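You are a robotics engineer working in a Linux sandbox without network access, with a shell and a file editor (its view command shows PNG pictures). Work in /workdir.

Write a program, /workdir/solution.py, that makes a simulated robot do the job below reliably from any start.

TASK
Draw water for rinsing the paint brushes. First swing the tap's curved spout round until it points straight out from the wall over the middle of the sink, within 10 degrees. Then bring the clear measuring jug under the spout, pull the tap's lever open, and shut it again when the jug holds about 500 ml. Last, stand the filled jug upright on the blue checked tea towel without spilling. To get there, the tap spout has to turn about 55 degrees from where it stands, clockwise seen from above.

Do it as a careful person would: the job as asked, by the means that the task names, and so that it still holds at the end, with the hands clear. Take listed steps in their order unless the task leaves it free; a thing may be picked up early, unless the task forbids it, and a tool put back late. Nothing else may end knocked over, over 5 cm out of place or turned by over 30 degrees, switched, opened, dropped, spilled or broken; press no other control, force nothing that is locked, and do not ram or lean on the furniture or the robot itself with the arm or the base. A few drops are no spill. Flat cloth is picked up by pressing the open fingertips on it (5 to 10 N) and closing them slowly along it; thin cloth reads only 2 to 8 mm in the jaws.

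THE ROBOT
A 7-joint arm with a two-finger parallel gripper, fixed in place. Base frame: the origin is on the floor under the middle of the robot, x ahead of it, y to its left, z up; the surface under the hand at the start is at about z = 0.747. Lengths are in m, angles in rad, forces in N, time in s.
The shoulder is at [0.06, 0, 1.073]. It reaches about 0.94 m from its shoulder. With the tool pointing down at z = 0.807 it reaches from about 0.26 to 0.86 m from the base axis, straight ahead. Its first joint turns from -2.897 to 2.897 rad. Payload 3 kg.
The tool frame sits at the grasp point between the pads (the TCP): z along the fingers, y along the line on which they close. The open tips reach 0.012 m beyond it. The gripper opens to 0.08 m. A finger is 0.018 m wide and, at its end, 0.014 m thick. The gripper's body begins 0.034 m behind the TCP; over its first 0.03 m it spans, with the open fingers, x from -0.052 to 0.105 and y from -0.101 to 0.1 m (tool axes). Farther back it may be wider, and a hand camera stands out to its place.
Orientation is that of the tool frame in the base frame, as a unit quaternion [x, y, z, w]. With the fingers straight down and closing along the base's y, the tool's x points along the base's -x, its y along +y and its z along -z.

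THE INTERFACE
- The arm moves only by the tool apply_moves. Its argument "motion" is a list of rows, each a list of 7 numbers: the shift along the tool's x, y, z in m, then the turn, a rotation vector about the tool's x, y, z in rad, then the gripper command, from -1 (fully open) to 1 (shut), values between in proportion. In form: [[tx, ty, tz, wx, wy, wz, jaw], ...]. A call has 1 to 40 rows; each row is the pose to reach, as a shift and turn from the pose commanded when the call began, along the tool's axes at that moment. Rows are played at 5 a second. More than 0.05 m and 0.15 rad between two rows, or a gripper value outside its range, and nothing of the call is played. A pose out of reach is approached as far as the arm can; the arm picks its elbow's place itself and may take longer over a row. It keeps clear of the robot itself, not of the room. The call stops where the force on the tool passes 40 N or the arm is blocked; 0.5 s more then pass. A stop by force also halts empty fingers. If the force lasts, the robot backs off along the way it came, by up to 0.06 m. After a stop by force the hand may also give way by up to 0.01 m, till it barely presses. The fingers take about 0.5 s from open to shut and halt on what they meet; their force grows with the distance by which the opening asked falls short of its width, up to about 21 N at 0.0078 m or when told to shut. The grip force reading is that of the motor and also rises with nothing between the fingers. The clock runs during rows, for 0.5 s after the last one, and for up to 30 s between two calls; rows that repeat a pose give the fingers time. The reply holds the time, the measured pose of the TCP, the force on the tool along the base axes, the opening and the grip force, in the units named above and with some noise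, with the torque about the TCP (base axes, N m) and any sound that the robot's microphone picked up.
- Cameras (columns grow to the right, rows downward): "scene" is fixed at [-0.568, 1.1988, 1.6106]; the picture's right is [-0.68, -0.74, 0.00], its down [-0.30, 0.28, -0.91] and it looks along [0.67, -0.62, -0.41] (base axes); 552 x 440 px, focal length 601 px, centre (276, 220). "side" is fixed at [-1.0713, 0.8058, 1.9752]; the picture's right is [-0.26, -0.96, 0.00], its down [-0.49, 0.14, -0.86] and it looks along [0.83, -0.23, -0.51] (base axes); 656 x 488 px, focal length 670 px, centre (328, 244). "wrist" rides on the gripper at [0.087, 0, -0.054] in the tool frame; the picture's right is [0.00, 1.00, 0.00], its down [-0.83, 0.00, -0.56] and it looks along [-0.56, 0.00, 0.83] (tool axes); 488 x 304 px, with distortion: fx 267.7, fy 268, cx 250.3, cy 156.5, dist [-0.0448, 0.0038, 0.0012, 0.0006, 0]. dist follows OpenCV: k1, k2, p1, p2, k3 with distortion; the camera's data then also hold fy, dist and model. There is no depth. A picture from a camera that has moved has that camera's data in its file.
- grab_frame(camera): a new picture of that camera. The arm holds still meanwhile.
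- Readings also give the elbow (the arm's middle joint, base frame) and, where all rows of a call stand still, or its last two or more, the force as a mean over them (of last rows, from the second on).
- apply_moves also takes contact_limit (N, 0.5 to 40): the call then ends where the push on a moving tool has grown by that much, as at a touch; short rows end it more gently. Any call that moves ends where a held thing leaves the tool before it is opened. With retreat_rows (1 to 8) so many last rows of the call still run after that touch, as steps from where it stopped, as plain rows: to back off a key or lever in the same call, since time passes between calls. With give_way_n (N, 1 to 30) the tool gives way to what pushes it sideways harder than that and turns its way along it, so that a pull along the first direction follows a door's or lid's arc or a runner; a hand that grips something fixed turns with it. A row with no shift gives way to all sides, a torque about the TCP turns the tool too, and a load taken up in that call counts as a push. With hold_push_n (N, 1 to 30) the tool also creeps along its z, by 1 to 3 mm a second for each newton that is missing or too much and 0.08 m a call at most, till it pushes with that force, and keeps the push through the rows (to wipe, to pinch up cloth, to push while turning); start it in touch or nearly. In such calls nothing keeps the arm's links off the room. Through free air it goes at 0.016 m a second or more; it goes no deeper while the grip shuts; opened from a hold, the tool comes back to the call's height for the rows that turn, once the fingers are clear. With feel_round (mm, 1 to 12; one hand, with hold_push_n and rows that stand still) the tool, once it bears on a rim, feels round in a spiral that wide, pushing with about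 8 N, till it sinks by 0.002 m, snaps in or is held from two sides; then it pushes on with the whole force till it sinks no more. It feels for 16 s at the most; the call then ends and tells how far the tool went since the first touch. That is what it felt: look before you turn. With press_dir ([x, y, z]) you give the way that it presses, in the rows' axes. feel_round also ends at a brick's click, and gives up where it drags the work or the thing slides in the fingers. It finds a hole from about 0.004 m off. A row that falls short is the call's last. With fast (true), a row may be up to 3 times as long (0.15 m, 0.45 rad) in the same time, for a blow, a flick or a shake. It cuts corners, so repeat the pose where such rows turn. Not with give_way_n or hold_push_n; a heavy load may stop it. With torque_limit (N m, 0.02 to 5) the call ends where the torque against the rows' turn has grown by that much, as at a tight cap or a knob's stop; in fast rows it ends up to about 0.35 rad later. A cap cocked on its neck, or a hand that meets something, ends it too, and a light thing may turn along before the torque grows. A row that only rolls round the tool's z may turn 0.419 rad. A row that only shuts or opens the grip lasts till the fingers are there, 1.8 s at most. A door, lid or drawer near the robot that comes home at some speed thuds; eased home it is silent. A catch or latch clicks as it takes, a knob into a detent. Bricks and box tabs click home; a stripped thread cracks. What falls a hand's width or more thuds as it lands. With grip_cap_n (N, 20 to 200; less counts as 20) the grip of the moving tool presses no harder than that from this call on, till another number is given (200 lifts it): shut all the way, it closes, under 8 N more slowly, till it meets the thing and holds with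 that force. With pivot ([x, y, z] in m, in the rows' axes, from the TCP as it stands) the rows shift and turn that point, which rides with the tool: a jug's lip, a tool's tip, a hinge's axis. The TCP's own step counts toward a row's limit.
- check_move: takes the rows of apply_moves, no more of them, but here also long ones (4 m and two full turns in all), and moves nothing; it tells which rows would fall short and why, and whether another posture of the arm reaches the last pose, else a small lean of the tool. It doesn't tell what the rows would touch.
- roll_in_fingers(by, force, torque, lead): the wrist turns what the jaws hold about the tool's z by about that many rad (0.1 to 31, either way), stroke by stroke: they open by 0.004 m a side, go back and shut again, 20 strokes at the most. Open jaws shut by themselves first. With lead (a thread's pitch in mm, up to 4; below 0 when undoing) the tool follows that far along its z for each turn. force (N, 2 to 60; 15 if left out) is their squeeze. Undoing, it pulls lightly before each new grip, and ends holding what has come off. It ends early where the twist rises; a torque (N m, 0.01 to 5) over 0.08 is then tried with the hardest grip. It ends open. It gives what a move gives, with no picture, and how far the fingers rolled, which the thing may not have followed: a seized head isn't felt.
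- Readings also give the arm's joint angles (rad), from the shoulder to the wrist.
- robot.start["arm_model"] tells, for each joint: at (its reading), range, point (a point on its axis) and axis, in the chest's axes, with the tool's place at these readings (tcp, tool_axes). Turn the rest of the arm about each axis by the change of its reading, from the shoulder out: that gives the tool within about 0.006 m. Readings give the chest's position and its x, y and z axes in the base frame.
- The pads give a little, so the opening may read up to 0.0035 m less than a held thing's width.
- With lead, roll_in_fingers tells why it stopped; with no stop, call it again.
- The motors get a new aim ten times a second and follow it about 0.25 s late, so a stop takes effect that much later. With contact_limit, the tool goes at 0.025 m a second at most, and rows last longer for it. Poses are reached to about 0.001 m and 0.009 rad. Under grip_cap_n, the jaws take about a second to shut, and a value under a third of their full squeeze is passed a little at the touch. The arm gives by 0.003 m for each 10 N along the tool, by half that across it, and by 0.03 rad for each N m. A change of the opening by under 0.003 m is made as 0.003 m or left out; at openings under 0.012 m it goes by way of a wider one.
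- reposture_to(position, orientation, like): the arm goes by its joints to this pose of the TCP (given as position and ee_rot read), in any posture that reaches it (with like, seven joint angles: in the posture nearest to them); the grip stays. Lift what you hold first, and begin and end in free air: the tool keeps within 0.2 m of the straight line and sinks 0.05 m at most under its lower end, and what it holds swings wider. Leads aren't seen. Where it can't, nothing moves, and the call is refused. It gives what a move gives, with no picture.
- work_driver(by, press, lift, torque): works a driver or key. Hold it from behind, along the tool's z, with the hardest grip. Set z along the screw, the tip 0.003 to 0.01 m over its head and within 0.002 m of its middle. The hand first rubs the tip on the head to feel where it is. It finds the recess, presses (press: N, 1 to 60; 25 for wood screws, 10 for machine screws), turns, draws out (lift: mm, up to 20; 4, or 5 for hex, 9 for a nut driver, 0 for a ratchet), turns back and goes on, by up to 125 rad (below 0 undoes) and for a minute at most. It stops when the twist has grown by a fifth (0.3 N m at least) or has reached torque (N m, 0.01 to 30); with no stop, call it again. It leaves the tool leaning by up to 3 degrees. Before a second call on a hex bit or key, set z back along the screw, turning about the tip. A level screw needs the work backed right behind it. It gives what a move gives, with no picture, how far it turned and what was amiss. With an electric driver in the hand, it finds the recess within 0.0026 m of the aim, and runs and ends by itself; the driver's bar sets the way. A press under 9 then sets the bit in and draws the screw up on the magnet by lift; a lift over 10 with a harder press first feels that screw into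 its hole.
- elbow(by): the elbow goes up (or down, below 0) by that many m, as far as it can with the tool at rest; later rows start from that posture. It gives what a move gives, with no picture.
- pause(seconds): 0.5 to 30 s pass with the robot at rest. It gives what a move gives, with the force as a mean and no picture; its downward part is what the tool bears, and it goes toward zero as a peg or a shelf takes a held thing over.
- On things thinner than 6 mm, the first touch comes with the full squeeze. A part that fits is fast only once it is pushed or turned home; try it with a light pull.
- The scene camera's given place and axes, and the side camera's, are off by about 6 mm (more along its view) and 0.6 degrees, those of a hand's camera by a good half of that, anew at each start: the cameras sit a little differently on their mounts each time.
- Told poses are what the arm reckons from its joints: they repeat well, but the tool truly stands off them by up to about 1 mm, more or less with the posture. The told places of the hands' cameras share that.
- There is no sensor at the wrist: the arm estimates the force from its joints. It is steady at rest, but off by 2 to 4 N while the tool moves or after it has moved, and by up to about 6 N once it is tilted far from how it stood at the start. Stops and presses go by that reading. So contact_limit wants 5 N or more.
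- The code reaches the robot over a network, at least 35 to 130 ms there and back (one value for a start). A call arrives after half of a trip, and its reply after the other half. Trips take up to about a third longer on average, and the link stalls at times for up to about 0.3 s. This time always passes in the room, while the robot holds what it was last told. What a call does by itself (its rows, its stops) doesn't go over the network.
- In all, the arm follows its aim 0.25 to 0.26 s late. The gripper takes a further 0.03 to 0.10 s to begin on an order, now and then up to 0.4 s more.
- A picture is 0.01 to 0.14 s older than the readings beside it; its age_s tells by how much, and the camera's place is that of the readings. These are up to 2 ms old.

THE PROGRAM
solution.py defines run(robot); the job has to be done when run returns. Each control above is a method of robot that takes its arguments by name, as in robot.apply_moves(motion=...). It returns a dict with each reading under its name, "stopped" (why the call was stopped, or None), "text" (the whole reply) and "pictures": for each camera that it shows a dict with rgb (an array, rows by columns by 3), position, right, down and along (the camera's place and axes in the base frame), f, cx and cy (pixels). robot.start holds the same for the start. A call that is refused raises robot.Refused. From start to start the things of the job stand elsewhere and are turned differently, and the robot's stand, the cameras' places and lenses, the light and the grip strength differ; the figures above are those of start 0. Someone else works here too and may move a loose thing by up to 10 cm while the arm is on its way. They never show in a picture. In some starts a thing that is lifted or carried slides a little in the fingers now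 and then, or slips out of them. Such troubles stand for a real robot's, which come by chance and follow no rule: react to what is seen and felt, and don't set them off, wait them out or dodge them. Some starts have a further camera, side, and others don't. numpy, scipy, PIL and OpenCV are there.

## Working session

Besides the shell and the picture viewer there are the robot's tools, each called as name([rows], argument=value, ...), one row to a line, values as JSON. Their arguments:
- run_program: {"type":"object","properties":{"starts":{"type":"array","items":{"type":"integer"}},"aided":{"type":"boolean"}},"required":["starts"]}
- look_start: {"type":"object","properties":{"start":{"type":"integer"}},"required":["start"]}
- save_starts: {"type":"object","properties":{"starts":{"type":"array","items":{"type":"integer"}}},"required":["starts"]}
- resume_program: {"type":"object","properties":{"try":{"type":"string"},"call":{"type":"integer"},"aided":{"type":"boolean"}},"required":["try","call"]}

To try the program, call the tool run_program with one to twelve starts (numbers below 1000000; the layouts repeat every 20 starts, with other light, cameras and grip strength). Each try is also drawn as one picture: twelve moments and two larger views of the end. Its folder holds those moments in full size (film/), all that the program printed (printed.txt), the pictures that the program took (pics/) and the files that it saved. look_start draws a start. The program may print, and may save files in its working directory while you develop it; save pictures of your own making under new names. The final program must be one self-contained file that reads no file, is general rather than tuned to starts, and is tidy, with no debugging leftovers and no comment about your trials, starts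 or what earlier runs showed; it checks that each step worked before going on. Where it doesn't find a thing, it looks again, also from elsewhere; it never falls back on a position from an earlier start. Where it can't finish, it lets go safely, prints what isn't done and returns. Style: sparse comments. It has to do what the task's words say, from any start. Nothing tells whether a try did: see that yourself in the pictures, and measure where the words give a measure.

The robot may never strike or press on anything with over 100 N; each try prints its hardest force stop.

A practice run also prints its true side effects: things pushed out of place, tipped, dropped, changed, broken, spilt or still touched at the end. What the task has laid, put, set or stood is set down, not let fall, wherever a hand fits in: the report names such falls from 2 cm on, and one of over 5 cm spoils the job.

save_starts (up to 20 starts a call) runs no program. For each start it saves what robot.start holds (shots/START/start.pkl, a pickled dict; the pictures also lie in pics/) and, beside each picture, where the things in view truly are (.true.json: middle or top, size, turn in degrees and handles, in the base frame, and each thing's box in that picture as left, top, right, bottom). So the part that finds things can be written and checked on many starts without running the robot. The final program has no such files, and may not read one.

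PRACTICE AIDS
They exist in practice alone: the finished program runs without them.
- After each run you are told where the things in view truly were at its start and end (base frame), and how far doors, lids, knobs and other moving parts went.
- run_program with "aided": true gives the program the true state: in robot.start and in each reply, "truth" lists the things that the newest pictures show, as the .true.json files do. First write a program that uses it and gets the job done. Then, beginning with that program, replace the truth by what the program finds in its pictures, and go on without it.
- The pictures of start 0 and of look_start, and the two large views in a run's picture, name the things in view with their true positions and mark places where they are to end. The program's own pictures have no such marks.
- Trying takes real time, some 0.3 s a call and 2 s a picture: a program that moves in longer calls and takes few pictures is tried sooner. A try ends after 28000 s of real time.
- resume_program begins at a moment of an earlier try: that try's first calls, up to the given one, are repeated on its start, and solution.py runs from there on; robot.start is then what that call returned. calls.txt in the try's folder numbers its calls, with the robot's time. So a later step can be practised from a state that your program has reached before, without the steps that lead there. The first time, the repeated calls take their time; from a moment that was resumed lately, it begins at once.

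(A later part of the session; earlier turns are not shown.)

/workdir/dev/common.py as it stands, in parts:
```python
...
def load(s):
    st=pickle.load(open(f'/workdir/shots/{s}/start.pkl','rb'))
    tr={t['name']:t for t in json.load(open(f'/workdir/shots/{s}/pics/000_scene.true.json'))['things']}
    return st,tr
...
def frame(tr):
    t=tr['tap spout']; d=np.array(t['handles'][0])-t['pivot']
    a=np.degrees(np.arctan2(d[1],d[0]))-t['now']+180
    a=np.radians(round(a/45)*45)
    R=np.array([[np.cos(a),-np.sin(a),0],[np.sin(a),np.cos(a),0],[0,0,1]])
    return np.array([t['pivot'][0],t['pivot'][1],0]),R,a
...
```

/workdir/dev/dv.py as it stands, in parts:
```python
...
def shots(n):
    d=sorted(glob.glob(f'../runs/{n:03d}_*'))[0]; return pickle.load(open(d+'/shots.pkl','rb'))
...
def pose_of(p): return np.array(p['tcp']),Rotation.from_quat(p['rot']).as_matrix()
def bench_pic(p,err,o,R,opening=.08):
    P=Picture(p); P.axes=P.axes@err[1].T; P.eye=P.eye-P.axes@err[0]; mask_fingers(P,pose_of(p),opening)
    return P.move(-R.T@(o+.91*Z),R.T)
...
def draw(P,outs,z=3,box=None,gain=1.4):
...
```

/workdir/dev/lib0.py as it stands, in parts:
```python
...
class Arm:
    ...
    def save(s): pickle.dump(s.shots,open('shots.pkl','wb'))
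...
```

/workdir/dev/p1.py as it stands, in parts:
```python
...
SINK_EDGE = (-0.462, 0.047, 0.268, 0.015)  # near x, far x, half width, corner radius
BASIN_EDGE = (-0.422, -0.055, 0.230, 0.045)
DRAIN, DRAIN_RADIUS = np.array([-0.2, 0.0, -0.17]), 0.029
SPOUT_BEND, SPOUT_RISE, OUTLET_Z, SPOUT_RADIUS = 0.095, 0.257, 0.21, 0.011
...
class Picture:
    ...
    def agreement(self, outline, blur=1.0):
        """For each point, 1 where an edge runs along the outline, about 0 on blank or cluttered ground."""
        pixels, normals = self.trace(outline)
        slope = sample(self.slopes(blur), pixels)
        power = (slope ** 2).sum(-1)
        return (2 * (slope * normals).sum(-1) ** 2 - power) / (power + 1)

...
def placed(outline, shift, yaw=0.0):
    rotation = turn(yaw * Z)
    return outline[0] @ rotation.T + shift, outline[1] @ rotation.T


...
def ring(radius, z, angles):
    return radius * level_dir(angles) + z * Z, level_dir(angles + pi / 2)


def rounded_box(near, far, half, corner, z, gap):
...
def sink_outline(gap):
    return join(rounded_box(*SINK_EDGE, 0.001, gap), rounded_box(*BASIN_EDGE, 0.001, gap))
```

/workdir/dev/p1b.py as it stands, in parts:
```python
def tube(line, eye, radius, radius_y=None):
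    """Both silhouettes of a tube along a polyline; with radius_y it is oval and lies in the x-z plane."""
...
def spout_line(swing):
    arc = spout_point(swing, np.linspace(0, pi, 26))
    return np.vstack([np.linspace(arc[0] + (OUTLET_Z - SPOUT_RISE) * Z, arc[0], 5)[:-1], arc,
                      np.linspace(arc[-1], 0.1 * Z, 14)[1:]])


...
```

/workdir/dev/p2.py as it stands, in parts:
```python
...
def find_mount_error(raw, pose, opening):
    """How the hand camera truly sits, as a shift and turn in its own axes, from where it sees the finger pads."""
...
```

```bash
cd /workdir/dev; cat p1b.py p2.py
```

```text
def tube(line, eye, radius, radius_y=None):
    """Both silhouettes of a tube along a polyline; with radius_y it is oval and lies in the x-z plane."""
    points, tangents = (line[1:] + line[:-1]) / 2, unit(np.diff(line, axis=0))
    out = unit(np.cross(tangents, points - eye))
    half = np.array([radius, radius_y or radius, radius])
    out = half * unit(half * out)
    return join((points + out, tangents), (points - out, tangents))


def spout_point(swing, bend):
    """A point on the spout's middle line; bend runs from 0 above the outlet to pi at the riser."""
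    return (SPOUT_BEND * (1 + cos(bend)))[..., None] * level_dir(pi + swing) \
        + (SPOUT_RISE + SPOUT_BEND * sin(bend))[..., None] * Z


def spout_line(swing):
    arc = spout_point(swing, np.linspace(0, pi, 26))
    return np.vstack([np.linspace(arc[0] + (OUTLET_Z - SPOUT_RISE) * Z, arc[0], 5)[:-1], arc,
                      np.linspace(arc[-1], 0.1 * Z, 14)[1:]])


def lever_line(tilt):
    rod = np.linspace(0.25, 1.25, 12)[:, None] * (LEVER_GRIP - LEVER_HUB)
    return LEVER_HUB + rod @ turn(-tilt * Y).T


def jug_radius(z):
    return JUG_FOOT + (JUG_RIM - JUG_FOOT) * z / JUG_HEIGHT


def jug_sides(feet, eye, count):
    offset = eye - feet
    bearing = np.arctan2(offset[..., 1:2], offset[..., :1])
    spread = np.arccos(np.minimum(1, jug_radius(offset[..., 2:]) / (norm(offset[..., :2], axis=-1, keepdims=True) + 1e-9)))
    z = np.tile(np.linspace(0.015, JUG_HEIGHT - 0.01, count), 2)
    out = level_dir(bearing + spread * np.repeat([1, -1], count))
    return (feet[..., None, :] + jug_radius(z)[:, None] * out + z[:, None] * Z,
            Z + (JUG_RIM - JUG_FOOT) / JUG_HEIGHT * out)


def jug_rim(count, lip=1.0):
    angles = np.linspace(0, 2 * pi, count + 1) + [[0], [0.01]]
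    points = (JUG_RIM - 0.0005 + lip * 0.0095 * np.exp(-((angles - pi) / 0.42) ** 2))[..., None] * level_dir(angles)
    return points[0, 1:] + JUG_HEIGHT * Z, unit(points[1, 1:] - points[0, 1:])


def jug_body(feet, eye, yaw=None, count=36):
    """Rim, foot and sides of upright jugs standing at feet; the lip only if yaw is known."""
    rim = jug_rim(count, 0.0) if yaw is None else placed(jug_rim(count), 0, yaw)
    points, tangents = join(rim, ring(JUG_FOOT - 0.001, 0.002, np.linspace(0, 2 * pi, count * 2 // 3, False)))
    points = points + feet[..., None, :]
    return join((points, np.broadcast_to(tangents, points.shape)), jug_sides(feet, eye, count // 3))


def jug_handle(foot, yaw, eye):
    knots = np.array(HANDLE)
    share = np.linspace(0, len(knots) - 1, 22)
    line = np.stack([np.interp(share, range(len(knots)), knots[:, 0]), 0 * share,
                     np.interp(share, range(len(knots)), knots[:, 1])], -1)
    return placed(tube(line, (eye - foot) @ turn(yaw * Z), 0.0048, 0.01), foot, yaw)


def grid(*ranges):
    return np.stack(np.meshgrid(*ranges, indexing="ij"), -1).reshape(-1, len(ranges))


def mask_fingers(picture, pose, opening):
    for side in (-1, 1):
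        for (y0, y1), (z0, z1) in (((-0.002, 0.016), (-0.011, 0.0105)), ((0.002, 0.029), (-0.04, -0.009))):
            box = grid([-0.012, 0.012], side * (opening / 2 + np.array([y0, y1])), [z0, z1])
            hull = cv2.convexHull(np.int32(picture.pixel(pose[0] + box @ pose[1].T)))
            cv2.fillConvexPoly(picture.free, hull, 0)


# ---------------------------------------------------------------- finding things

def find_mount_error(raw, pose, opening):
    """How the hand camera truly sits, as a shift and turn in its own axes, from where it sees the finger pads."""
    picture = Picture(raw)
    back = opening / 2 + PAD_THICK
    edges, inward = [], []
    for side in (-1, 1):
        edges += [segment([PAD_SIDE, side * (back - 0.0015), PAD_TIP], [PAD_SIDE, side * (back - 0.007), PAD_TIP], 8),
                  segment([PAD_SIDE, side * back, PAD_TIP - 0.002], [PAD_SIDE, side * back, PAD_ROOT + 0.002], 12)]
        inward += [-Z] * 8 + [-side * Y] * 12
    points, tangents = join(*edges)
    to_camera = pose[1].T @ picture.axes
    points = points @ to_camera + (pose[0] - picture.eye) @ picture.axes
    tangents, inward = tangents @ to_camera, 0.0007 * np.array(inward) @ to_camera
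    picture.eye, picture.axes = np.zeros(3), np.eye(3)

    across = np.arange(-0.0098, 0.01, 0.0007)
    shifts = grid(across, across, across[::2])
    light = np.log(picture.grey + 8)
    inside, outside = (sample(light, picture.pixel(points + shifts[:, None] + k * inward)) for k in (1, -1))
    contrast = np.minimum(outside - inside, 1.0).mean(1)
    if contrast.max() < 0.4:
        return None
    found = fit([picture], lambda p, _: (points @ turn(p[3:]).T + p[:3], tangents),
                [*shifts[contrast.argmax()], 0, 0, 0], np.array([0.003] * 3 + [0.002] * 3), (3, 2))
    return found[:3], turn(found[3:])


def search_sink(pictures):
    """The sink's place and heading in the base frame, roughly, with a score."""
    cell, span = 0.006, 1.5
    axis = np.arange(-span, span, cell)
    ground = grid(axis, axis, [WORKTOP_HEIGHT]).reshape(len(axis), len(axis), 3)
    field = 0
    for picture in pictures:
        pixels = picture.pixel(ground)
        flat = cv2.GaussianBlur(sample(np.log(cv2.GaussianBlur(picture.grey, (0, 0), 1) + 10), pixels), (0, 0), 0.8)
        dx, dy = np.gradient(flat)
        seen = cv2.erode(sample(picture.free, pixels), np.ones((5, 5))) / (dx * dx + dy * dy + 0.02 ** 2)
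        field = field + np.dstack([(dx * dx - dy * dy) * seen, 2 * dx * dy * seen])
    field = np.fft.rfft2(cv2.GaussianBlur(field, (0, 0), 1.2), axes=(0, 1))
    outline, best = sink_outline(0.006), (-1, None, None)
    for yaw in radians(np.arange(-180, 180, 2.0)):
        points, tangents = placed(outline, 0, yaw)
        stamp = np.zeros((len(axis), len(axis), 2), np.float32)
        tx, ty = tangents[:, 0], tangents[:, 1]
        stamp[tuple(np.round(-points[:, :2] / cell).astype(int).T)] = np.stack([ty * ty - tx * tx, -2 * tx * ty], -1)
        score = np.fft.irfft2((field * np.fft.rfft2(stamp, axes=(0, 1))).sum(2)) / len(points)
        score[ground @ level_dir(yaw) < -FRONT_X] = 0  # the robot stands in front of the worktop
        peak = np.unravel_index(score.argmax(), score.shape)
        best = max(best, (score[peak], ground[peak], yaw), key=lambda item: item[0])
    return best
```

```bash
cd /workdir/dev; cat p3.py
```

```text
def spout_match(pictures, swing, blur=0.8):
    """How well the free part of the spout shows at this swing: edges on both flanks, none just outside."""
    line = spout_line(swing)[:22]
    return np.mean([picture.agreement(tube(line, picture.eye, SPOUT_RADIUS - 0.001), blur).mean()
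                    - 0.5 * picture.agreement(tube(line, picture.eye, SPOUT_RADIUS + 0.006), blur).mean()
                    for picture in pictures])


def find_swing(pictures):
    """The spout's angle from straight out, counter-clockwise, or None."""
    swings = radians(np.arange(-100, 100, 0.5))
    scores = [spout_match(pictures, swing) for swing in swings]
    return swings[np.argmax(scores)] if max(scores) > 0.15 else None


def tipped_about_pads(outline, picture, tip):
    """The outline as a camera would see it that is tipped by a little, yet sees the pads where it did."""
    pads = picture.eye + picture.axes @ PADS_IN_CAMERA
    rotation = turn(picture.axes @ [*tip, 0])
    return (outline[0] - pads) @ rotation.T + pads, outline[1] @ rotation.T


def fit_bench(pictures, swing=None):
    """Corrections to the bench frame (shift, yaw) and the camera (tip), and how well the sink then matches."""
    sink = sink_outline(0.015)
    drain = placed(ring(DRAIN_RADIUS, 0, np.linspace(0, 2 * pi, 24, False)), DRAIN)

    def outline_of(p, picture):
        parts = [sink, drain]
        if swing is not None:
            parts.append(tube(spout_line(p[6]), picture.eye, SPOUT_RADIUS - 0.001))
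        return tipped_about_pads(placed(join(*parts), p[:3], p[3]), picture, p[4:6])

    start = np.array([0, 0, 0, 0, 0, 0, swing or 0])
    if swing is None:
        steps = np.arange(-0.045, 0.046, 0.005)
        shifts, best = grid(steps, steps, [0]), -9
        for yaw in radians(np.arange(-4, 4.1, 1)):
            points, tangents = placed(sink, 0, yaw)
            scores = sum(picture.agreement((points + shifts[:, None], tangents), 1.5).mean(1) for picture in pictures)
            if scores.max() > best:
                best, start[:3], start[3] = scores.max(), shifts[scores.argmax()], yaw
    spread = np.array([0.01, 0.01, 0.003, 0.02, 0.001, 0.001, 0.05])
    found = fit(pictures, outline_of, start, spread, (5, 3, 2) if swing is None else (2.5, 2))
    match = np.mean([picture.agreement(outline_of(found, picture)).mean() for picture in pictures])
    return found[:3], found[3], found[4:6], match


def in_basin(points):
    near, far, half, _ = BASIN_EDGE
    return np.minimum(np.minimum(points[..., 0] - near, far - points[..., 0]), half - np.abs(points[..., 1]))


def standing_places(xs, ys):
    """Places in that range where the jug can stand, on the worktop or on the basin's floor."""
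    feet = grid(xs, ys, [0.0])
    inside = in_basin(feet)
    feet[inside > 0, 2] = DRAIN[2]
    return feet[((inside > JUG_FOOT - 0.005) | (inside < 0)) & (feet[:, 0] < WALL_X - JUG_FOOT) & (feet[:, 0] > FRONT_X)]


def find_jug(pictures, near=None, radius=0.13, z=None):
    """The jug's foot and how well it matches, round a place or anywhere on the bench."""
    if near is None:
        step, feet = 0.006, standing_places(np.arange(FRONT_X, WALL_X, 0.006), np.arange(-0.9, 0.9, 0.006))
    else:
        step = 0.003
        feet = standing_places(*(c + np.arange(-radius, radius + 1e-6, step) for c in near[:2]))
    if z is not None:
        feet[:, 2] = z
    if not len(feet):
        return None, 0.0
    rough = np.concatenate([sum(picture.agreement(jug_body(part, picture.eye, count=24), 1.4).mean(1) for picture in pictures)
                            for part in np.array_split(feet, len(feet) // 3000 + 1)])
    best = (None, -1.0)
    for _ in range(6):
        steps = np.linspace(-step, step, 7)
        close = feet[rough.argmax()] + grid(steps, steps, [-0.003, 0, 0.003, 0.006])
        scores = np.mean([picture.agreement(jug_body(close, picture.eye, count=48)).mean(1) for picture in pictures], 0)
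        best = max(best, (close[scores.argmax()], scores.max()), key=lambda item: item[1])
        rough[norm(feet - feet[rough.argmax()], axis=1) < 0.015] = -9
    return best


def find_handle(pictures, foot):
    """The direction of the jug's handle, from the handle itself, the lip and the red scale."""
    yaws = radians(np.arange(0, 360, 2.0))
    scores = np.zeros(len(yaws))
    marks = grid(radians(np.arange(-86, -70, 2.0)), [0.0355, 0.0665, 0.094, 0.12])
    marks = jug_radius(marks[:, 1:]) * level_dir(marks[:, 0]) + marks[:, 1:] * Z
    for picture in pictures:
        red = cv2.GaussianBlur((picture.rgb[..., 0] - picture.rgb[..., 1]) / (picture.grey + 20), (0, 0), 1)
        red = np.clip((red - cv2.blur(red, (15, 15))) / 0.06, 0, 1) * picture.free
        for k, yaw in enumerate(yaws):
            scores[k] += picture.agreement(jug_handle(foot, yaw, picture.eye)).mean()
            scores[k] += 2 * picture.agreement(placed(jug_rim(90), foot, yaw)).mean()
            scores[k] += 0.5 * sample(red, picture.pixel(foot + marks @ turn(yaw * Z).T)).mean()
    return yaws[scores.argmax()]


def fit_jug(pictures, foot, yaw):
    return fit(pictures, lambda p, picture: jug_body(p, picture.eye, yaw, 72), foot, np.full(3, 0.003), (3, 2))


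def find_towel(picture):
    """The point that lies deepest in the towel as seen, and its distance from the towel's edge."""
    cell = 0.004
    xs, ys = np.arange(FRONT_X - 0.02, WALL_X, cell), np.arange(-1.1, 1.1, cell)
    ground = grid(xs, ys, [0.004]).reshape(len(xs), len(ys), 3)
    pixels = picture.pixel(ground)
    rgb = sample(picture.rgb, pixels) / np.median(picture.rgb / (picture.grey[..., None] + 1), (0, 1))
    blue = np.uint8((rgb[..., 2] > 1.35 * rgb[..., 0] + 4) & (rgb[..., 2] > 1.12 * rgb[..., 1]) & (sample(picture.free, pixels) > 0.9))
    blue = cv2.morphologyEx(cv2.morphologyEx(blue, cv2.MORPH_OPEN, np.ones((2, 2))), cv2.MORPH_CLOSE, np.ones((9, 9)))
    depth = cell * cv2.distanceTransform(np.pad(blue, 1), cv2.DIST_L2, 5)[1:-1, 1:-1]
    return ground[depth >= depth.max() - 0.012].mean(0), depth.max()


def find_bottle(pictures):
    """Where the spray bottle stands, from the space that shows orange in two pictures, or None."""
    space = grid(np.arange(FRONT_X, WALL_X, 0.008), np.arange(-1.0, 1.0, 0.008), np.arange(0.02, 0.27, 0.008))
    space = space[in_basin(space) < -0.03]
    votes = 0
    for picture in pictures:
        red, green, blue = np.moveaxis(picture.rgb, 2, 0)
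        orange = cv2.dilate(np.float32((red > 1.55 * green) & (red > 2.3 * blue) & (red > 60)), np.ones((3, 3)))
        votes = votes + (sample(orange * picture.free, picture.pixel(space)) > 0.5)
    hits = space[votes >= 2]
    return np.median(hits, 0) * [1, 1, 0] if len(hits) >= 5 else None


def volume_at(level):
    """Millilitres in the jug when the water stands this high above its foot."""
    low, high = jug_radius(JUG_FLOOR) - JUG_WALL, jug_radius(level) - JUG_WALL
    return 1e6 * pi / 3 * (level - JUG_FLOOR) * (low * low + low * high + high * high)
```

```bash
cd /workdir/dev; cat p4.py; cat dv.py; cat t4.py
```

```text
# ---------------------------------------------------------------- the arm

# Hand, camera, sensor box, flange grip and wrist as boxes in the tool frame (low and high corner).
HAND_BOXES = np.array([[[-0.03, -0.102, -0.10], [0.03, 0.102, -0.034]], [[0.0, -0.02, -0.085], [0.106, 0.02, -0.036]],
                       [[-0.054, -0.022, -0.085], [0.0, 0.022, -0.036]], [[-0.09, -0.03, -0.16], [0.0, 0.03, -0.10]],
                       [[-0.047, -0.047, -0.30], [0.047, 0.047, -0.10]]])
FINGERS_DOWN = np.diag([-1.0, 1.0, -1.0])
WIDE = 0.08


class Unfinished(Exception):
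    """The job cannot go on."""


def hand(heading, lean=0.0):
    """The tool's rotation with its camera looking toward heading and its fingers leaning that way."""
    return turn(heading * Z) @ turn(-lean * Y) @ FINGERS_DOWN


def viewpoint(target, heading, dip, distance):
    """The pose from which the hand camera looks at target; heading and dip are in degrees."""
    heading, dip = radians(heading), radians(dip)
    rotation = hand(heading, CAMERA_DIP - dip)
    return target - distance * (cos(dip) * level_dir(heading) - sin(dip) * Z) - rotation @ CAMERA_AT, rotation


def shifted(pose, shift):
    return pose[0] + shift, pose[1]


def backed(pose, distance):
    return shifted(pose, -distance * pose[1][:, 2])


def between(start, end, step, sweep=0.12):
    """Poses from start to end that set off and arrive gently."""
    rotation = Rotation.from_matrix(end[1] @ start[1].T).as_rotvec()
    count = int(1.25 * max(norm(end[0] - start[0]) / step, norm(rotation) / sweep)) + 1
    speed = np.minimum(1, 5 / count * np.minimum(np.arange(count) + 0.5, count - 0.5 - np.arange(count)))
    return [(start[0] + share * (end[0] - start[0]), turn(share * rotation) @ start[1])
            for share in np.cumsum(speed) / speed.sum()]


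def through(poses, step, sweep=0.12):
    return [pose for start, end in zip(poses, poses[1:]) for pose in between(start, end, step, sweep)]


class Room:
    """What the hand has to keep clear of: wall, worktop, basin, and named things made of balls."""

    def __init__(self):
        self.things = {}
        self.put("basin", rounded_box(*BASIN_EDGE, 0, 0.015)[0], 0.002)

    def put(self, name, centres, radius):
        self.things[name] = np.column_stack([centres, np.full(len(centres), radius)])

    def put_spout(self, *swings):
        self.put("spout", np.vstack([spout_line(swing) for swing in swings] + [lever_line(0)]), SPOUT_RADIUS)

    def put_jug(self, foot):
        around = np.linspace(0, 2 * pi, 24, False)
        self.put("jug", foot + np.vstack([ring(r, z, around)[0] for r, z in ((0.06, 0.143), (0.1, 0.12), (0.1, 0.06))]), 0.002)

    def clearance(self, pose, opening=WIDE, ignore=()):
        half = opening / 2 + 0.022
        boxes = np.vstack([HAND_BOXES, [[[-0.01, -half, -0.034], [0.01, half, 0.01]]]])
        balls = np.vstack([balls for name, balls in self.things.items() if name not in ignore])
        local = ((balls[:, :3] - pose[0]) @ pose[1])[:, None]
        gaps = norm(np.maximum(0, np.maximum(boxes[:, 0] - local, local - boxes[:, 1])), axis=2) - balls[:, 3:]
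        corners = pose[0] + (boxes[:, :1] + CORNERS * (boxes[:, 1:] - boxes[:, :1])).reshape(-1, 3) @ pose[1].T
        ground = np.maximum(corners[:, 2], np.minimum(in_basin(corners), corners[:, 2] - DRAIN[2]))
        return min(gaps.min(), ground.min(), WALL_X - corners[:, 0].max())


CORNERS = grid([0, 1], [0, 1], [0, 1])


class Arm:
    """The robot, driven in a work frame: the base frame at first, later the bench frame."""

    def __init__(self, robot):
        self.robot, self.reading = robot, robot.start
        self.origin, self.basis = np.zeros(3), np.eye(3)
        self.mount = np.zeros(3), np.eye(3)
        self.jaw = WIDE
        self.aim = self.measured()
        model, chest = robot.start["arm_model"], np.array(robot.start["chest axes"]).T
        self.zero, (self.low, self.high) = np.array(model["at"]), np.array(model["range"]).T
        self.axes = unit(np.array(model["axis"]) @ chest.T)
        self.points = np.array(model["point"] + [model["tcp"]]) @ chest.T + robot.start["chest position"]
        self.tool = Rotation.from_matrix(chest @ np.array(model["tool_axes"]).T).as_matrix()

    def measured(self):
        return np.array(self.reading["position"], float), Rotation.from_quat(self.reading["ee_rot"]).as_matrix()

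    def to_base(self, pose):
        return self.origin + self.basis @ pose[0], self.basis @ pose[1]

    def to_work(self, pose):
        return (pose[0] - self.origin) @ self.basis, self.basis.T @ pose[1]

    @property
    def pose(self):
        return self.to_work(self.aim)

    @property
    def shoulder(self):
        return (self.points[1] - self.origin) @ self.basis

    @property
    def opening(self):
        return self.reading["opening"]

    @property
    def clock(self):
        return self.reading["clock"]

    def forward(self, joints):
        """The tool's pose and the Jacobian in the base frame."""
        rotation, shift, axes, points = np.eye(3), np.zeros(3), [], []
        for axis, point, joint in zip(self.axes, self.points, turn(self.axes * (joints - self.zero)[:, None])):
            axes.append(rotation @ axis)
            points.append(rotation @ point + shift)
            shift, rotation = shift + rotation @ (point - joint @ point), rotation @ joint
        position = rotation @ self.points[7] + shift
        return (position, rotation @ self.tool), np.hstack([np.cross(axes, position - points), 0.3 * np.array(axes)]).T

    def posture(self, pose):
        """Joint angles for a pose with the elbow up and room to spare in every joint, or None."""
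        position, rotation = self.to_base(pose)
        bearing = np.arctan2(*(position - self.points[1])[1::-1])
        roll = wrap(bearing - np.arctan2(-rotation[0, 1], rotation[1, 1]) + 0.8) - 0.8
        low, high = self.low + 0.08, self.high - 0.08
        low[3] = 0.62  # short of full stretch
        joints = np.clip([bearing, 0, 0, 1.8, 0, 1.3, roll], low, high)
        for _ in range(30):
            (now, facing), jacobian = self.forward(joints)
            miss = np.r_[position - now, 0.3 * Rotation.from_matrix(rotation @ facing.T).as_rotvec()]
            if norm(miss) < 5e-4:
                return joints
            jacobian[:, 2] = 0
            step = jacobian.T @ np.linalg.solve(jacobian @ jacobian.T + 1e-4 * np.eye(6), miss)
            joints = np.clip(joints + step * min(1, 0.4 / np.abs(step).max()), low, high)
        return None

    def picture(self, raw):
        picture = Picture(raw)
        if "dist" in raw and norm(picture.eye - self.aim[0]) < 0.2:
            picture.axes = picture.axes @ self.mount[1].T
            picture.eye = picture.eye - picture.axes @ self.mount[0]
            mask_fingers(picture, self.measured(), self.opening)
        return picture.move(-self.origin @ self.basis, self.basis.T)

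    def snapshot(self, camera="wrist"):
        return self.robot.grab_frame(camera=camera)["pictures"][camera]

    def look(self, camera="wrist"):
        return self.picture(self.snapshot(camera))

    def arrived(self, goal):
        """Whether the last call ran to its goal; if not, the robot now aims where it stands."""
        position, rotation = self.measured()
        there = (not self.reading["stopped"] and "out of reach" not in self.reading["text"]
                 and norm(position - goal[0]) < 0.012 and norm(Rotation.from_matrix(rotation.T @ goal[1]).as_rotvec()) < 0.1)
        self.aim = goal if there else (position, rotation)
        return there

    def follow(self, poses, jaw=None, **options):
        self.jaw = self.jaw if jaw is None else jaw
        for first in range(0, len(poses), 40):
            goals = [self.to_base(pose) for pose in poses[first:first + 40]]
            position, rotation = self.aim
            rows = [np.r_[(p - position) @ rotation, Rotation.from_matrix(rotation.T @ r).as_rotvec(),
                          1 - 2 * self.jaw / WIDE].tolist() for p, r in goals]
            self.reading = self.robot.apply_moves(motion=rows, **options)
            if not self.arrived(goals[-1]):
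                return False
        return True

    def move(self, *poses, step=0.04, sweep=0.12, jaw=None, **options):
        return self.follow(through([self.pose, *poses], step, sweep), jaw, **options)

    def set_jaw(self, opening, rows=3):
        self.follow([self.pose] * rows, opening)

    def wait(self, seconds):
        self.reading = self.robot.pause(seconds=float(np.clip(seconds, 0.5, 30)))

    def swing_to(self, pose, joints):
        position, rotation = goal = self.to_base(pose)
        try:
            self.reading = self.robot.reposture_to(position=position.tolist(), like=joints.tolist(),
                                                   orientation=Rotation.from_matrix(rotation).as_quat().tolist())
        except self.robot.Refused:
            return self.move(pose)
        return self.arrived(goal)

    def travel(self, pose, room, ignore=()):
        """Go to a pose by the joints, by way of a place in the open if the direct way is too tight."""
        goal = self.posture(pose)
        if goal is None:
            return False
        here, joints = self.pose, np.array(self.reading["joint angles"])

        def room_on(*postures):
            return min(room.clearance(self.to_work(self.forward(a + share * (b - a))[0]), self.jaw, ignore)
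                       for a, b in zip(postures, postures[1:]) for share in np.linspace(0, 1, 16)[1:])

        need = min(0.03, 0.8 * room.clearance(here, self.jaw, ignore), 0.8 * room.clearance(pose, self.jaw, ignore))
        best = room_on(joints, goal), []
        for back, up, stops in DETOURS:
            if best[0] >= need:
                break
            vias = [shifted(stop, [-back, 0, up]) for stop in (here, pose)][stops]
            postures = [self.posture(via) for via in vias]
            if all(posture is not None for posture in postures):
                best = max(best, (room_on(joints, *postures, goal), list(zip(vias, postures))), key=lambda item: item[0])
        return best[0] > min(need, 0.004) and all(self.swing_to(*stop) for stop in best[1] + [(pose, goal)])


DETOURS = [(back, up, stops) for stops in (slice(0, 1), slice(1, 2), slice(0, 2))
           for back, up in ((0.07, 0.05), (0.0, 0.1), (0.12, 0.0), (0.14, 0.12), (0.05, 0.2))]
from common import *
exec(''.join(open(f).read() for f in ['p1.py','p1b.py','p2.py','p3.py','p4.py']))
def shots(n):
    d=sorted(glob.glob(f'../runs/{n:03d}_*'))[0]; return pickle.load(open(d+'/shots.pkl','rb'))
def things(p): return {t['name']:t for t in p['truth']}
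def pose_of(p): return np.array(p['tcp']),Rotation.from_quat(p['rot']).as_matrix()
def bench_pic(p,err,o,R,opening=.08):
    P=Picture(p); P.axes=P.axes@err[1].T; P.eye=P.eye-P.axes@err[0]; mask_fingers(P,pose_of(p),opening)
    return P.move(-R.T@(o+.91*Z),R.T)
def true_jug(p,o,R):
    J=things(p)['measuring jug']; y=radians(J['yaw']); c=np.array(J['centre'])-.0175*level_dir(y); c[2]=J['foot_top_z'][0]
    return (c-o-.91*Z)@R, y-np.arctan2(R[1,0],R[0,0])
def draw(P,outs,z=3,box=None,gain=1.4):
    im=cv2.resize(np.clip(P.rgb*gain*(.7+.3*P.free[...,None]),0,255).astype(np.uint8),None,fx=z,fy=z,interpolation=cv2.INTER_CUBIC)
    allq=[]
    for o in outs:
        for q in P.pixel(o[0]).reshape(-1,2)*z: allq.append(q); cv2.circle(im,(int(q[0]*8-4),int(q[1]*8-4)),10,(255,0,0),-1,cv2.LINE_AA,3)
    if box:
        q=np.array(allq); lo=np.maximum(q.min(0)-box,0).astype(int); hi=(q.max(0)+box).astype(int); im=im[lo[1]:hi[1],lo[0]:hi[0]]
    return np.ascontiguousarray(im[::-1,::-1])
from dv import *
import time
st,tr=load(8); o,R,a=frame(tr); S=shots(6); err=find_mount_error(S[0],pose_of(S[0]),.08); print(err[0])
off=np.array([.02,-.015,0]); R2=R@turn(.03*Z)
pics=[bench_pic(p,err,o+off,R2) for p in S[:3]]
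t0=time.time(); sh,yw,tip,m=fit_bench(pics); o2=o+off+R2@sh; R2=R2@turn(yw*Z); print((o2-o)@R,np.degrees(yw+.03),np.degrees(tip),m,time.time()-t0)
pics=[bench_pic(p,err,o2,R2) for p in S[:3]]
sw=find_swing(pics); print(np.degrees(sw),spout_match(pics,sw),time.time()-t0)
sh,yw2,tip,m=fit_bench(pics,sw); print((o2+R2@sh-o)@R,np.degrees(yw+yw2+.03),np.degrees(tip),m,time.time()-t0)
for k in (4,5,6,7,8):
    P=bench_pic(S[k],err,o,R); c,y=true_jug(S[k],o,R); t0=time.time()
    f,m=find_jug([P]); t1=time.time(); yy=find_handle([P],f); f2=fit_jug([P],f,yy); print(S[k]['tag'],(f-c)*1e3,m,np.degrees(wrap(yy-y)),(f2-c)*1e3,'%.1f %.1f'%(t1-t0,time.time()-t1),find_towel(P))
print(find_bottle([bench_pic(S[k],err,o,R) for k in (2,5,6)]))
```

```bash
cd /workdir/dev; cat common.py sh.py pr.sh; cat e4.py; cat lib1.py
```

```text
import pickle, json, numpy as np, cv2, glob, os
np.set_printoptions(precision=4, suppress=True, linewidth=200)
def load(s):
    st=pickle.load(open(f'/workdir/shots/{s}/start.pkl','rb'))
    tr={t['name']:t for t in json.load(open(f'/workdir/shots/{s}/pics/000_scene.true.json'))['things']}
    return st,tr
def sheet(ims,cols,path,labels=None,size=None):
    if size is None: size=(max(i.shape[1] for i in ims),max(i.shape[0] for i in ims))
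    rows=(len(ims)+cols-1)//cols
    out=np.zeros((rows*size[1],cols*size[0],3),np.uint8)
    for k,im in enumerate(ims):
        if im.ndim==2: im=np.dstack([im]*3)
        sc=min(size[0]/im.shape[1],size[1]/im.shape[0])
        if sc!=1: im=cv2.resize(im,(int(im.shape[1]*sc),int(im.shape[0]*sc)),interpolation=cv2.INTER_AREA if sc<1 else cv2.INTER_CUBIC)
        im=np.ascontiguousarray(im).copy()
        if labels is not None: cv2.putText(im,str(labels[k]),(4,16),0,0.55,(255,255,0),2)
        r,c=divmod(k,cols)
        out[r*size[1]:r*size[1]+im.shape[0],c*size[0]:c*size[0]+im.shape[1]]=im
    cv2.imwrite(path,out[:,:,::-1])
def proj(p,P):
    P=np.asarray(P,float); d=P-np.asarray(p['position'])
    z=d@np.asarray(p['along']); x=d@np.asarray(p['right'])/z; y=d@np.asarray(p['down'])/z
    if 'dist' in p:
        k1,k2,p1,p2,k3=p['dist']; r2=x*x+y*y; g=1+k1*r2+k2*r2*r2+k3*r2**3
        x,y=x*g+2*p1*x*y+p2*(r2+2*x*x), y*g+p1*(r2+2*y*y)+2*p2*x*y
    return np.stack([p['cx']+p['f']*x,p['cy']+p.get('fy',p['f'])*y],-1)
def frame(tr):
    t=tr['tap spout']; d=np.array(t['handles'][0])-t['pivot']
    a=np.degrees(np.arctan2(d[1],d[0]))-t['now']+180
    a=np.radians(round(a/45)*45)
    R=np.array([[np.cos(a),-np.sin(a),0],[np.sin(a),np.cos(a),0],[0,0,1]])
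    return np.array([t['pivot'][0],t['pivot'][1],0]),R,a
def ortho(p,o,R,z,ur,vr,res,off=0.5):
    u=np.arange(ur[1],ur[0],-res);v=np.arange(vr[1],vr[0],-res)
    U,V=np.meshgrid(u,v,indexing='ij')
    P=o+np.stack([U,V,np.full_like(U,z)],-1)@R.T
    q=(proj(p,P)-off).astype(np.float32)
    return cv2.remap(p['rgb'],q[...,0],q[...,1],cv2.INTER_CUBIC)
def plane(p,o,ex,ey,xr,yr,res,grid=0.02,gain=None,off=0.5):
    x=np.arange(xr[0],xr[1],res);y=np.arange(yr[1],yr[0],-res)
    X,Y=np.meshgrid(x,y)
    P=np.asarray(o)+X[...,None]*np.asarray(ex)+Y[...,None]*np.asarray(ey)
    q=(proj(p,P)-off).astype(np.float32)
    im=cv2.remap(p['rgb'],q[...,0],q[...,1],cv2.INTER_CUBIC)
    if gain: im=np.clip((im.astype(float)-gain[0])*255/(gain[1]-gain[0]),0,255).astype(np.uint8)
    if grid:
        for k in range(int(np.ceil(xr[0]/grid)),int(xr[1]/grid)+1):
            c=int(round((k*grid-xr[0])/res)); im[::4,c:c+1]=(255,255,0); cv2.putText(im,'%d'%round(k*grid*1000),(c,12),0,.4,(255,0,0))
        for k in range(int(np.ceil(yr[0]/grid)),int(yr[1]/grid)+1):
            c=int(round((yr[1]-k*grid)/res)); im[c:c+1,::4]=(255,255,0); cv2.putText(im,'%d'%round(k*grid*1000),(0,c),0,.4,(255,0,0))
    return im
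import sys
from common import *
d=sorted(glob.glob(f'../runs/{int(sys.argv[1]):03d}_*'))[0]
S=pickle.load(open(d+'/shots.pkl','rb'))
if len(sys.argv)>2: S=[S[int(i)] for i in sys.argv[2].split(',')]
cols=4 if len(S)>9 else 3
sheet([p['rgb'][::-1,::-1] if 'dist' in p else p['rgb'] for p in S],cols,'t.png',[p.get('tag','') for p in S],(488,320))
grep -v -E "^(position|ee_rot|moment|opening|grip_force|elbow|joints allow|chest|stops so)" $1/printed.txt | sed 's/np.float64//g; s/np.int64//g' | cut -c1-${2:-230}
def run(robot):
    A=Arm(robot)
    try: job(A,robot)
    finally: A.save()
def job(A,robot):
    o,a,tr=truth_frame(robot.start['truth']); S=rz(a); W=lambda *x:o+S@np.array(x,float)
    def jug(p):
        J=things(p)['measuring jug']; yaw=r(J['yaw']); c=np.array(J['centre'])-0.0175*dirv(yaw); c[2]=J['foot_top_z'][0]
        print('  JUG',p['tag'],((c-o)@S).round(3),J['yaw'],'tilt',J['tilt'],'t',A.r['clock'],'op',A.r['opening'],'F',A.r['contact_force']); return c,yaw
    V=lambda t,h,d,dist: view(W(*t),a+r(h),r(d),dist)
    A.go(*V((-.2,0,.91),0,62,.54)); A.look(tag='sink1')
    A.go(*V((-.1,-.03,1.04),-35,38,.46)); A.look(tag='sink2')
    A.go(*V((-.1,-.05,1.04),25,38,.46)); A.look(tag='sink3')
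    def sp(ang,back=0):
        R=hand(a+ang*0.7,r(60)); return o+dirv(a+np.pi+ang)*0.177+UP*1.2145-R[:,2]*back,R
    A.go(*sp(r(55),0.08)); A.look(tag='pre spout')
    A.go(*sp(r(55)),step=0.02,contact_limit=8); A.grip(1); A.show('spout')
    A.play([sp(r(x)) for x in np.linspace(55,0,16)[1:]]); A.show('swung')
    A.grip(-1); A.go(*sp(0,0.1))
    A.go(*V((-.1,0,1.04),0,38,.46)); A.look(tag='swung')
    A.go(*V((-.22,.38,.95),45,55,.46)); jug(A.look(tag='survey1'))
    A.go(*V((-.22,.42,.95),10,66,.44)); c,yaw=jug(A.look(tag='survey2'))
    bottle=np.array([W(-.07,.62,z) for z in np.linspace(.92,1.16,9)])
    for k in range(3):
        rad=np.arctan2(c[1],c[0]-.06)
        A.go(*view(c+UP*.07,rad,r(55),.3)); c,yaw=jug(A.look(tag='close'))
        _,phi,side,lean,depth,info=plan(c,yaw,o,a,bottle); print(info)
        p,R=rim_pose(c,phi,side,lean,depth)
        A.go(p+UP*.1-dirv(rad)*.04,R); A.go(p+UP*0.06,R,jaw=jaw_for(0.06)); c2,yaw=jug(A.look(tag='pre jug'))
        if np.linalg.norm(c2-c)<0.005: break
        c=c2; A.go(p+UP*.12-dirv(rad)*.05,jaw=-1)
    A.go(p,R,step=0.02,contact_limit=6); A.grip(1,5); A.show('grip'); jug(A.look(tag='grip'))
    G=lambda c,ph: rim_pose(c,ph,side,lean,depth)
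    ok=A.go(p+UP*0.03,step=0.015); jug(A.look(tag='lift'))
    L=(c-o)@S
    ok=ok and A.go(*G(W(-.28,max(L[1]-.08,.25),.94),a+np.pi),step=0.035)
    ok=ok and A.go(*G(W(-.28,.05,.94),a+np.pi),step=0.035); jug(A.look(tag='over'))
    ok=ok and A.go(*G(W(-.27,.0,.77),a+np.pi),step=0.035)
    ok=ok and A.go(*G(W(-.2,0,.765),a+np.pi),step=0.03); jug(A.look(tag='under'))
    if not ok:
        A.look('scene'); A.r=robot.pause(seconds=1); jug(A.look(tag='lost')); return
    A.go(G(W(-.2,0,.73),a+np.pi)[0],step=0.005,contact_limit=5); A.show('set')
    A.grip(jaw_for(0.05)); A.go(A.p+UP*0.05-dirv(a)*0.004,step=0.025); A.go(A.p+UP*0.07-dirv(a)*0.07,jaw=-1)
    A.go(*V((-.2,0,.81),0,55,.3)); jug(A.look(tag='in sink'))
    vw=V((-.2,0,.81),45,34,.25)
    A.go(*vw); jug(A.look(tag='empty'))
    def lv(ang,back=0):
        T=Rot.from_rotvec(-ang*S[:,1]).as_matrix(); piv=W(0,0,0.962)
        R=T@hand(a+r(35),r(53)); return piv+T@(W(0,-0.065,1.048)-piv)-R[:,2]*back,R
    via=(W(-.17,-.17,1.03),hand(a+r(40),r(50)))
    def route(*ps):
        out=[];p0,R0=A.p,A.R
        for p,R in ps: out+=A.line(p,R,p0=p0,R0=R0); p0,R0=p,R
        return out
    A.play(route(via,lv(0,.05)),jaw=jaw_for(.04)); A.look(tag='pre lever')
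    A.go(*lv(0),step=0.02,contact_limit=8); A.grip(1); A.show('lever')
    t0=A.r['clock']
    A.play([lv(r(x)) for x in [3,8,14,20,26,30,30,30,26,20,15,12,11,11]]); A.show('open')
    A.grip(jaw_for(0.04),2); A.go(*lv(r(11),0.04)); print(things(A.look(tag='open')).get('tap lever',{}).get('now'))
    A.play(route(via,vw),jaw=-1)
    for k in range(5):
        A.look(tag='t %.1f'%(A.r['clock']-t0)); A.r=robot.pause(seconds=1)
    A.play(route(via,lv(r(11),.04),lv(r(11))),jaw=jaw_for(.04)); A.grip(1)
    A.play([lv(r(x)) for x in np.linspace(11,-3,8)[1:]],contact_limit=5); A.show('shut %.1f'%(A.r['clock']-t0))
    A.grip(jaw_for(0.04),3); A.go(*lv(0,0.05)); print(things(A.look(tag='shut')).get('tap lever',{}).get('now'))
    A.play(route(via,vw),jaw=-1); c,yaw=jug(A.look(tag='full'))
    A.go(*V((-.2,0,.81),0,55,.3)); c,yaw=jug(A.look(tag='in sink full'))
    _,phi,side,lean,depth,info=plan(c,yaw,o,a,bottle,(0,),a+np.pi); print(info)
    phi=a+np.pi
    p,R=G(c,phi)
    A.go(p+UP*.1-dirv(a)*.06,R); A.go(p+UP*0.05-dirv(a)*.004,R,jaw=jaw_for(0.05)); jug(A.look(tag='pre jug2'))
    A.go(p,R,step=0.02,contact_limit=6); A.grip(1,5); A.r=robot.pause(seconds=.5); A.show('grip2'); jug(A.look(tag='grip2'))
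    ok=A.go(p+UP*0.02,step=0.01); A.r=robot.pause(seconds=.5); A.show('lift2'); jug(A.look(tag='lift2'))
    ok=ok and A.go(*G(W(-.28,.04,.765),phi),step=0.025)
    ok=ok and A.go(*G(W(-.29,.08,.945),phi),step=0.025); jug(A.look(tag='up2'))
    ok=ok and A.go(*G(W(-.33,.36,.945),phi+r(20)),step=0.025); jug(A.look(tag='mid2'))
    t=np.array(things(A.shots[-1])['tea towel']['centre']); print('towel',(t-o)@S)
    t[2]=.945
    ok=ok and A.go(*G(t,phi+r(35)),step=0.025); jug(A.look(tag='over towel'))
    if not ok:
        A.look('scene'); A.r=robot.pause(seconds=1); jug(A.look(tag='lost')); return
    A.go(A.p-UP*.045,step=0.005,contact_limit=7); A.show('set2'); jug(A.look(tag='set2'))
    A.grip(jaw_for(0.05)); A.go(A.p-A.R[:,2]*0.08,step=0.025); A.go(*view(t+UP*.04,a+r(45),r(45),.33),jaw=-1); jug(A.look(tag='end'))
exec_marker=0
def eul(R,radial):
    h,ro,l=Rot.from_matrix(R@np.diag([-1.,1,-1])).as_euler('ZXY'); c=radial+np.pi/4
    return np.array([c+(h-c+np.pi)%(2*np.pi)-np.pi,ro,l])
def line2(s,p,R=None,step=0.045,turn=0.13,p0=None,R0=None):
    p0=s.p if p0 is None else p0; R0=s.R if R0 is None else R0
    R=R0 if R is None else R; p=np.asarray(p,float)
    e0=eul(R0,np.arctan2(p0[1],p0[0]-.06)); e1=eul(R,np.arctan2(p[1],p[0]-.06))
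    n=max(1,int(np.ceil(1.25*max(np.linalg.norm(p-p0)/step,np.abs(e1-e0).sum()/turn))))
    k=np.arange(n)+.5; v=np.minimum(1,np.minimum(k,n-k)/(n/5)); t=np.cumsum(v)/v.sum()
    return [(p0+(p-p0)*x,Rot.from_euler('ZXY',e0+(e1-e0)*x).as_matrix()@np.diag([-1.,1,-1])) for x in t]
Arm.line=line2
BOX=np.array([[-.033,.033,-.102,.102,-.10,-.034],[0,.108,-.022,.022,-.085,-.034],[-.055,0,-.025,.025,-.085,-.034],[-.09,0,-.03,.03,-.16,-.10],[-.047,.047,-.047,.047,-.30,-.10]])
def clear(p,R,pts):
    q=(pts-p)@R
    d=np.maximum(BOX[None,:,0::2]-q[:,None],q[:,None]-BOX[None,:,1::2])
    return np.linalg.norm(np.maximum(d,0),axis=2).min()
def corners(p,R):
    return np.array([[b[i],b[2+j],b[4+k]] for b in BOX for i in(0,1) for j in(0,1) for k in (0,1)])@R.T+p
SH=np.array([.06,0,1.073])
def stretch(p,R):
    z=R[:,2];P=p-.207*z-SH;n=P-z*(P@z);n/=np.linalg.norm(n);return np.linalg.norm(P-.088*n)
wrap=lambda x:(x+np.pi)%(2*np.pi)-np.pi
def plan(c,yaw,o,a,bottle,leans=(0,10,20,28),pref=None):
    rad=np.arctan2(c[1],c[0]-.06); best=None
    for d in np.arange(-90,91,5):
        phi=(rad+np.pi if pref is None else pref)+r(d); al=abs(np.degrees(wrap(phi-yaw)))
        if not 45<=al<=135: continue
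        for side in(-1,1):
            psi=np.degrees(wrap(phi+side*np.pi/2-rad-np.pi/4))+45
            if not -95<=psi<=150: continue
            for lean in leans:
                depth=min(.027,.034*np.cos(r(lean))-.03*np.sin(r(lean))-.003) if lean else .027
                p,R=rim_pose(c,phi,side,r(lean),depth)
                st=max(stretch(p,R),stretch(p+UP*.06,R))
                wall=.07-((corners(p,R)-o)@dirv(a)).max()
                cl=min(clear(p+UP*h,R,bottle) for h in (0,.06))-.06
                cost=abs(d)/90+lean/15+abs(al-90)/90+200*max(0,st-.685)+200*max(0,.025-wall)+50*max(0,.04-cl)+.1*side
                if best is None or cost<best[0]: best=(cost,phi,side,r(lean),depth,dict(d=d,al=al,psi=psi,lean=lean,st=st,wall=wall,cl=cl))
    return best
```

```bash
cd /workdir/dev; cat > t5.py <<'EOF'
from dv import *
st,tr=load(8); o,R,a=frame(tr); S=shots(6); err=find_mount_error(S[0],pose_of(S[0]),.08)
print([p['tag'] for p in S])
pics=[bench_pic(p,err,o,R) for p in S[:3]]
drain = placed(ring(DRAIN_RADIUS, 0, np.linspace(0, 2 * pi, 24, False)), DRAIN)
ims=[draw(P,[sink_outline(.02),drain,tube(spout_line(radians(55)),P.eye,.01)],z=2,gain=1.2) for P in pics[:2]]
Image.fromarray(np.vstack(ims)).save('t.png')
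for P in pics: print(P.agreement(rounded_box(*SINK_EDGE,.001,.01)).mean(),P.agreement(rounded_box(*BASIN_EDGE,.001,.01)).mean(),P.agreement(drain).mean())
EOF
python3 t5.py
```

```text
['sink1', 'sink2', 'sink3', 'pre spout', 'swung', 'survey1', 'survey2', 'close', 'pre jug', 'grip', 'lift', 'over', 'under', 'in sink', 'empty', 'pre lever', 'open', 't 8.7', 't 10.3', 't 11.9', 't 13.5', 't 15.2', 'shut', 'full', 'in sink full', 'pre jug2', 'grip2', 'lift2', 'up2', 'mid2', 'over towel', '', 'lost']Traceback (most recent call last):
  File "/workdir/dev/t5.py", line 7, in <module>
    Image.fromarray(np.vstack(ims)).save('t.png')
    ^^^^^
NameError: name 'Image' is not defined
```

```bash
cd /workdir/dev; echo "from PIL import Image" >> common.py; python3 t5.py
```

```text
['sink1', 'sink2', 'sink3', 'pre spout', 'swung', 'survey1', 'survey2', 'close', 'pre jug', 'grip', 'lift', 'over', 'under', 'in sink', 'empty', 'pre lever', 'open', 't 8.7', 't 10.3', 't 11.9', 't 13.5', 't 15.2', 'shut', 'full', 'in sink full', 'pre jug2', 'grip2', 'lift2', 'up2', 'mid2', 'over towel', '', 'lost']
0.8176787949108115 0.9866192757720891 0.7482190823703435
0.5375312563938578 0.5787267202265135 0.7228695461914197
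0.4999993409206975 0.6122628860958955 0.7269332482512573
```

View /workdir/dev/t.png

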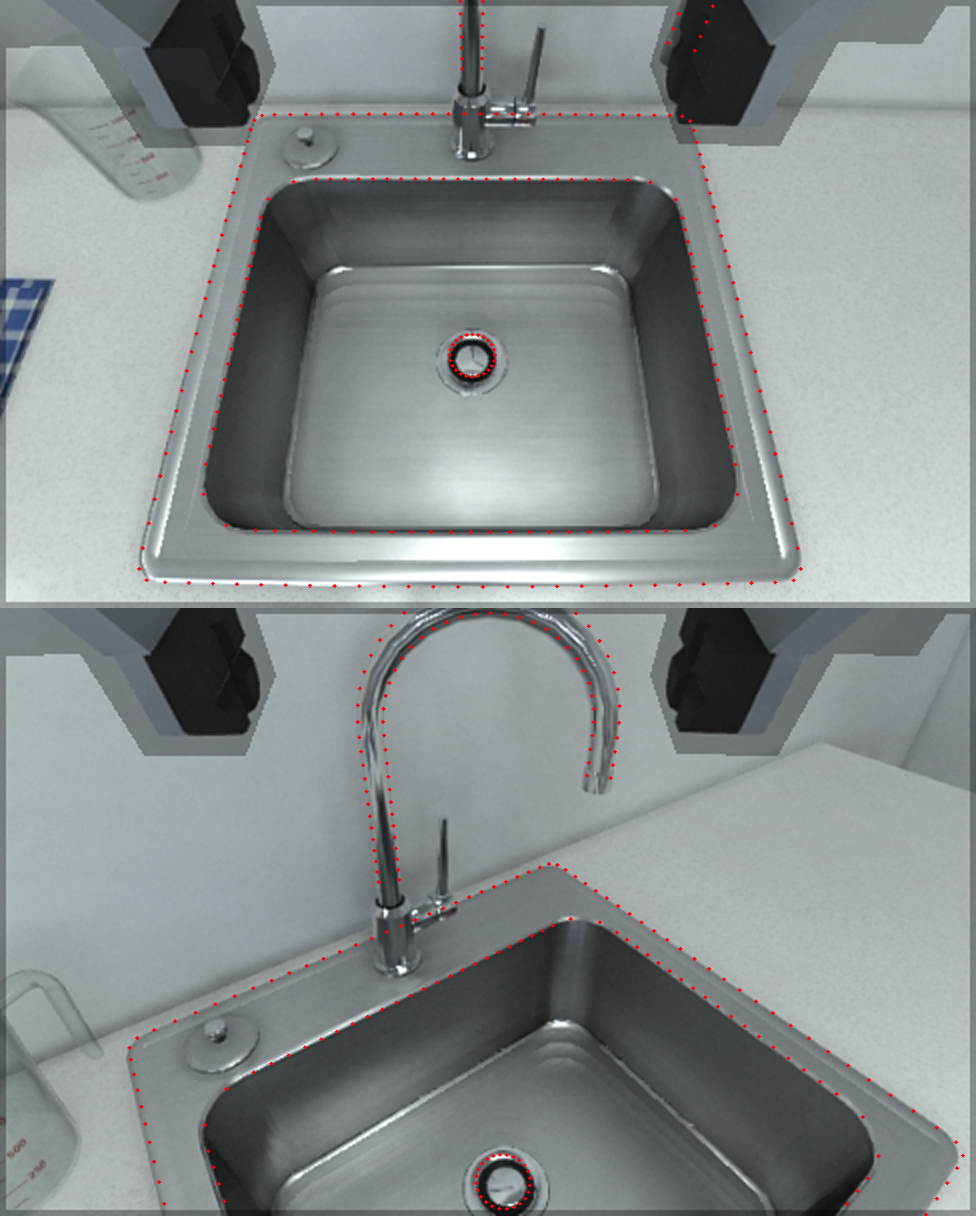

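```bash
cd /workdir/dev; sed -i 's/start = np.array(\[0, 0, 0, 0, 0, 0, swing or 0\])/start = np.r_[np.zeros(6), swing or 0.0]/' p3.py; sed -i 's/np.array(\[-0.2, 0.0, -0.17\]), 0.029/np.array([-0.2, 0.0, -0.17]), 0.030/' p1.py; python3 t4.py
```

```text
[ 0.0018  0.0001 -0.0014]
[ 0.0028 -0.0006  0.0016] 0.05055361577835034 [0.4281 0.107 ] 0.6889637661952451 0.38837671279907227
54.0 0.33715143486727867 0.7923681735992432
[ 0.0029 -0.0003  0.    ] 0.014303085746514265 [0.2225 0.0293] 0.6256784379456919 0.8793845176696777
swung [-2.5988 -1.4017  0.    ] 0.7460628898772436 -0.9999999999999378 [-0.4736 -0.6292 -1.291 ] 0.2 0.1 (array([-0.253, -0.002,  0.004]), np.float32(0.0))
survey1 [-2.5988 -1.4017  0.    ] 0.5963766095640866 1.0000000000000395 [ 1.1027 -1.8158 -2.3536] 0.3 0.1 (array([-0.349,  0.552,  0.004]), np.float32(0.116000004))
survey2 [ 3.4012 -1.4017 -3.    ] 0.5490618967836146 5.000000000000096 [ 3.3755 -1.5633 -3.0043] 0.3 0.1 (array([-0.3317,  0.5564,  0.004 ]), np.float32(0.116000004))
close [ 5.4012 -1.4017 -3.    ] 0.6264622430049347 -0.9999999999999378 [ 4.6263 -1.7745 -3.7157] 0.3 0.1 (array([-0.3139,  0.5553,  0.004 ]), np.float32(0.116000004))
pre jug [ 7.4012 -1.4017 -3.    ] 0.7131703966786017 -0.9999999999999378 [ 4.9129 -1.8107 -1.6064] 0.3 0.1 (array([-0.253, -0.002,  0.004]), np.float32(0.0))
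[-0.083  0.6    0.   ]
```

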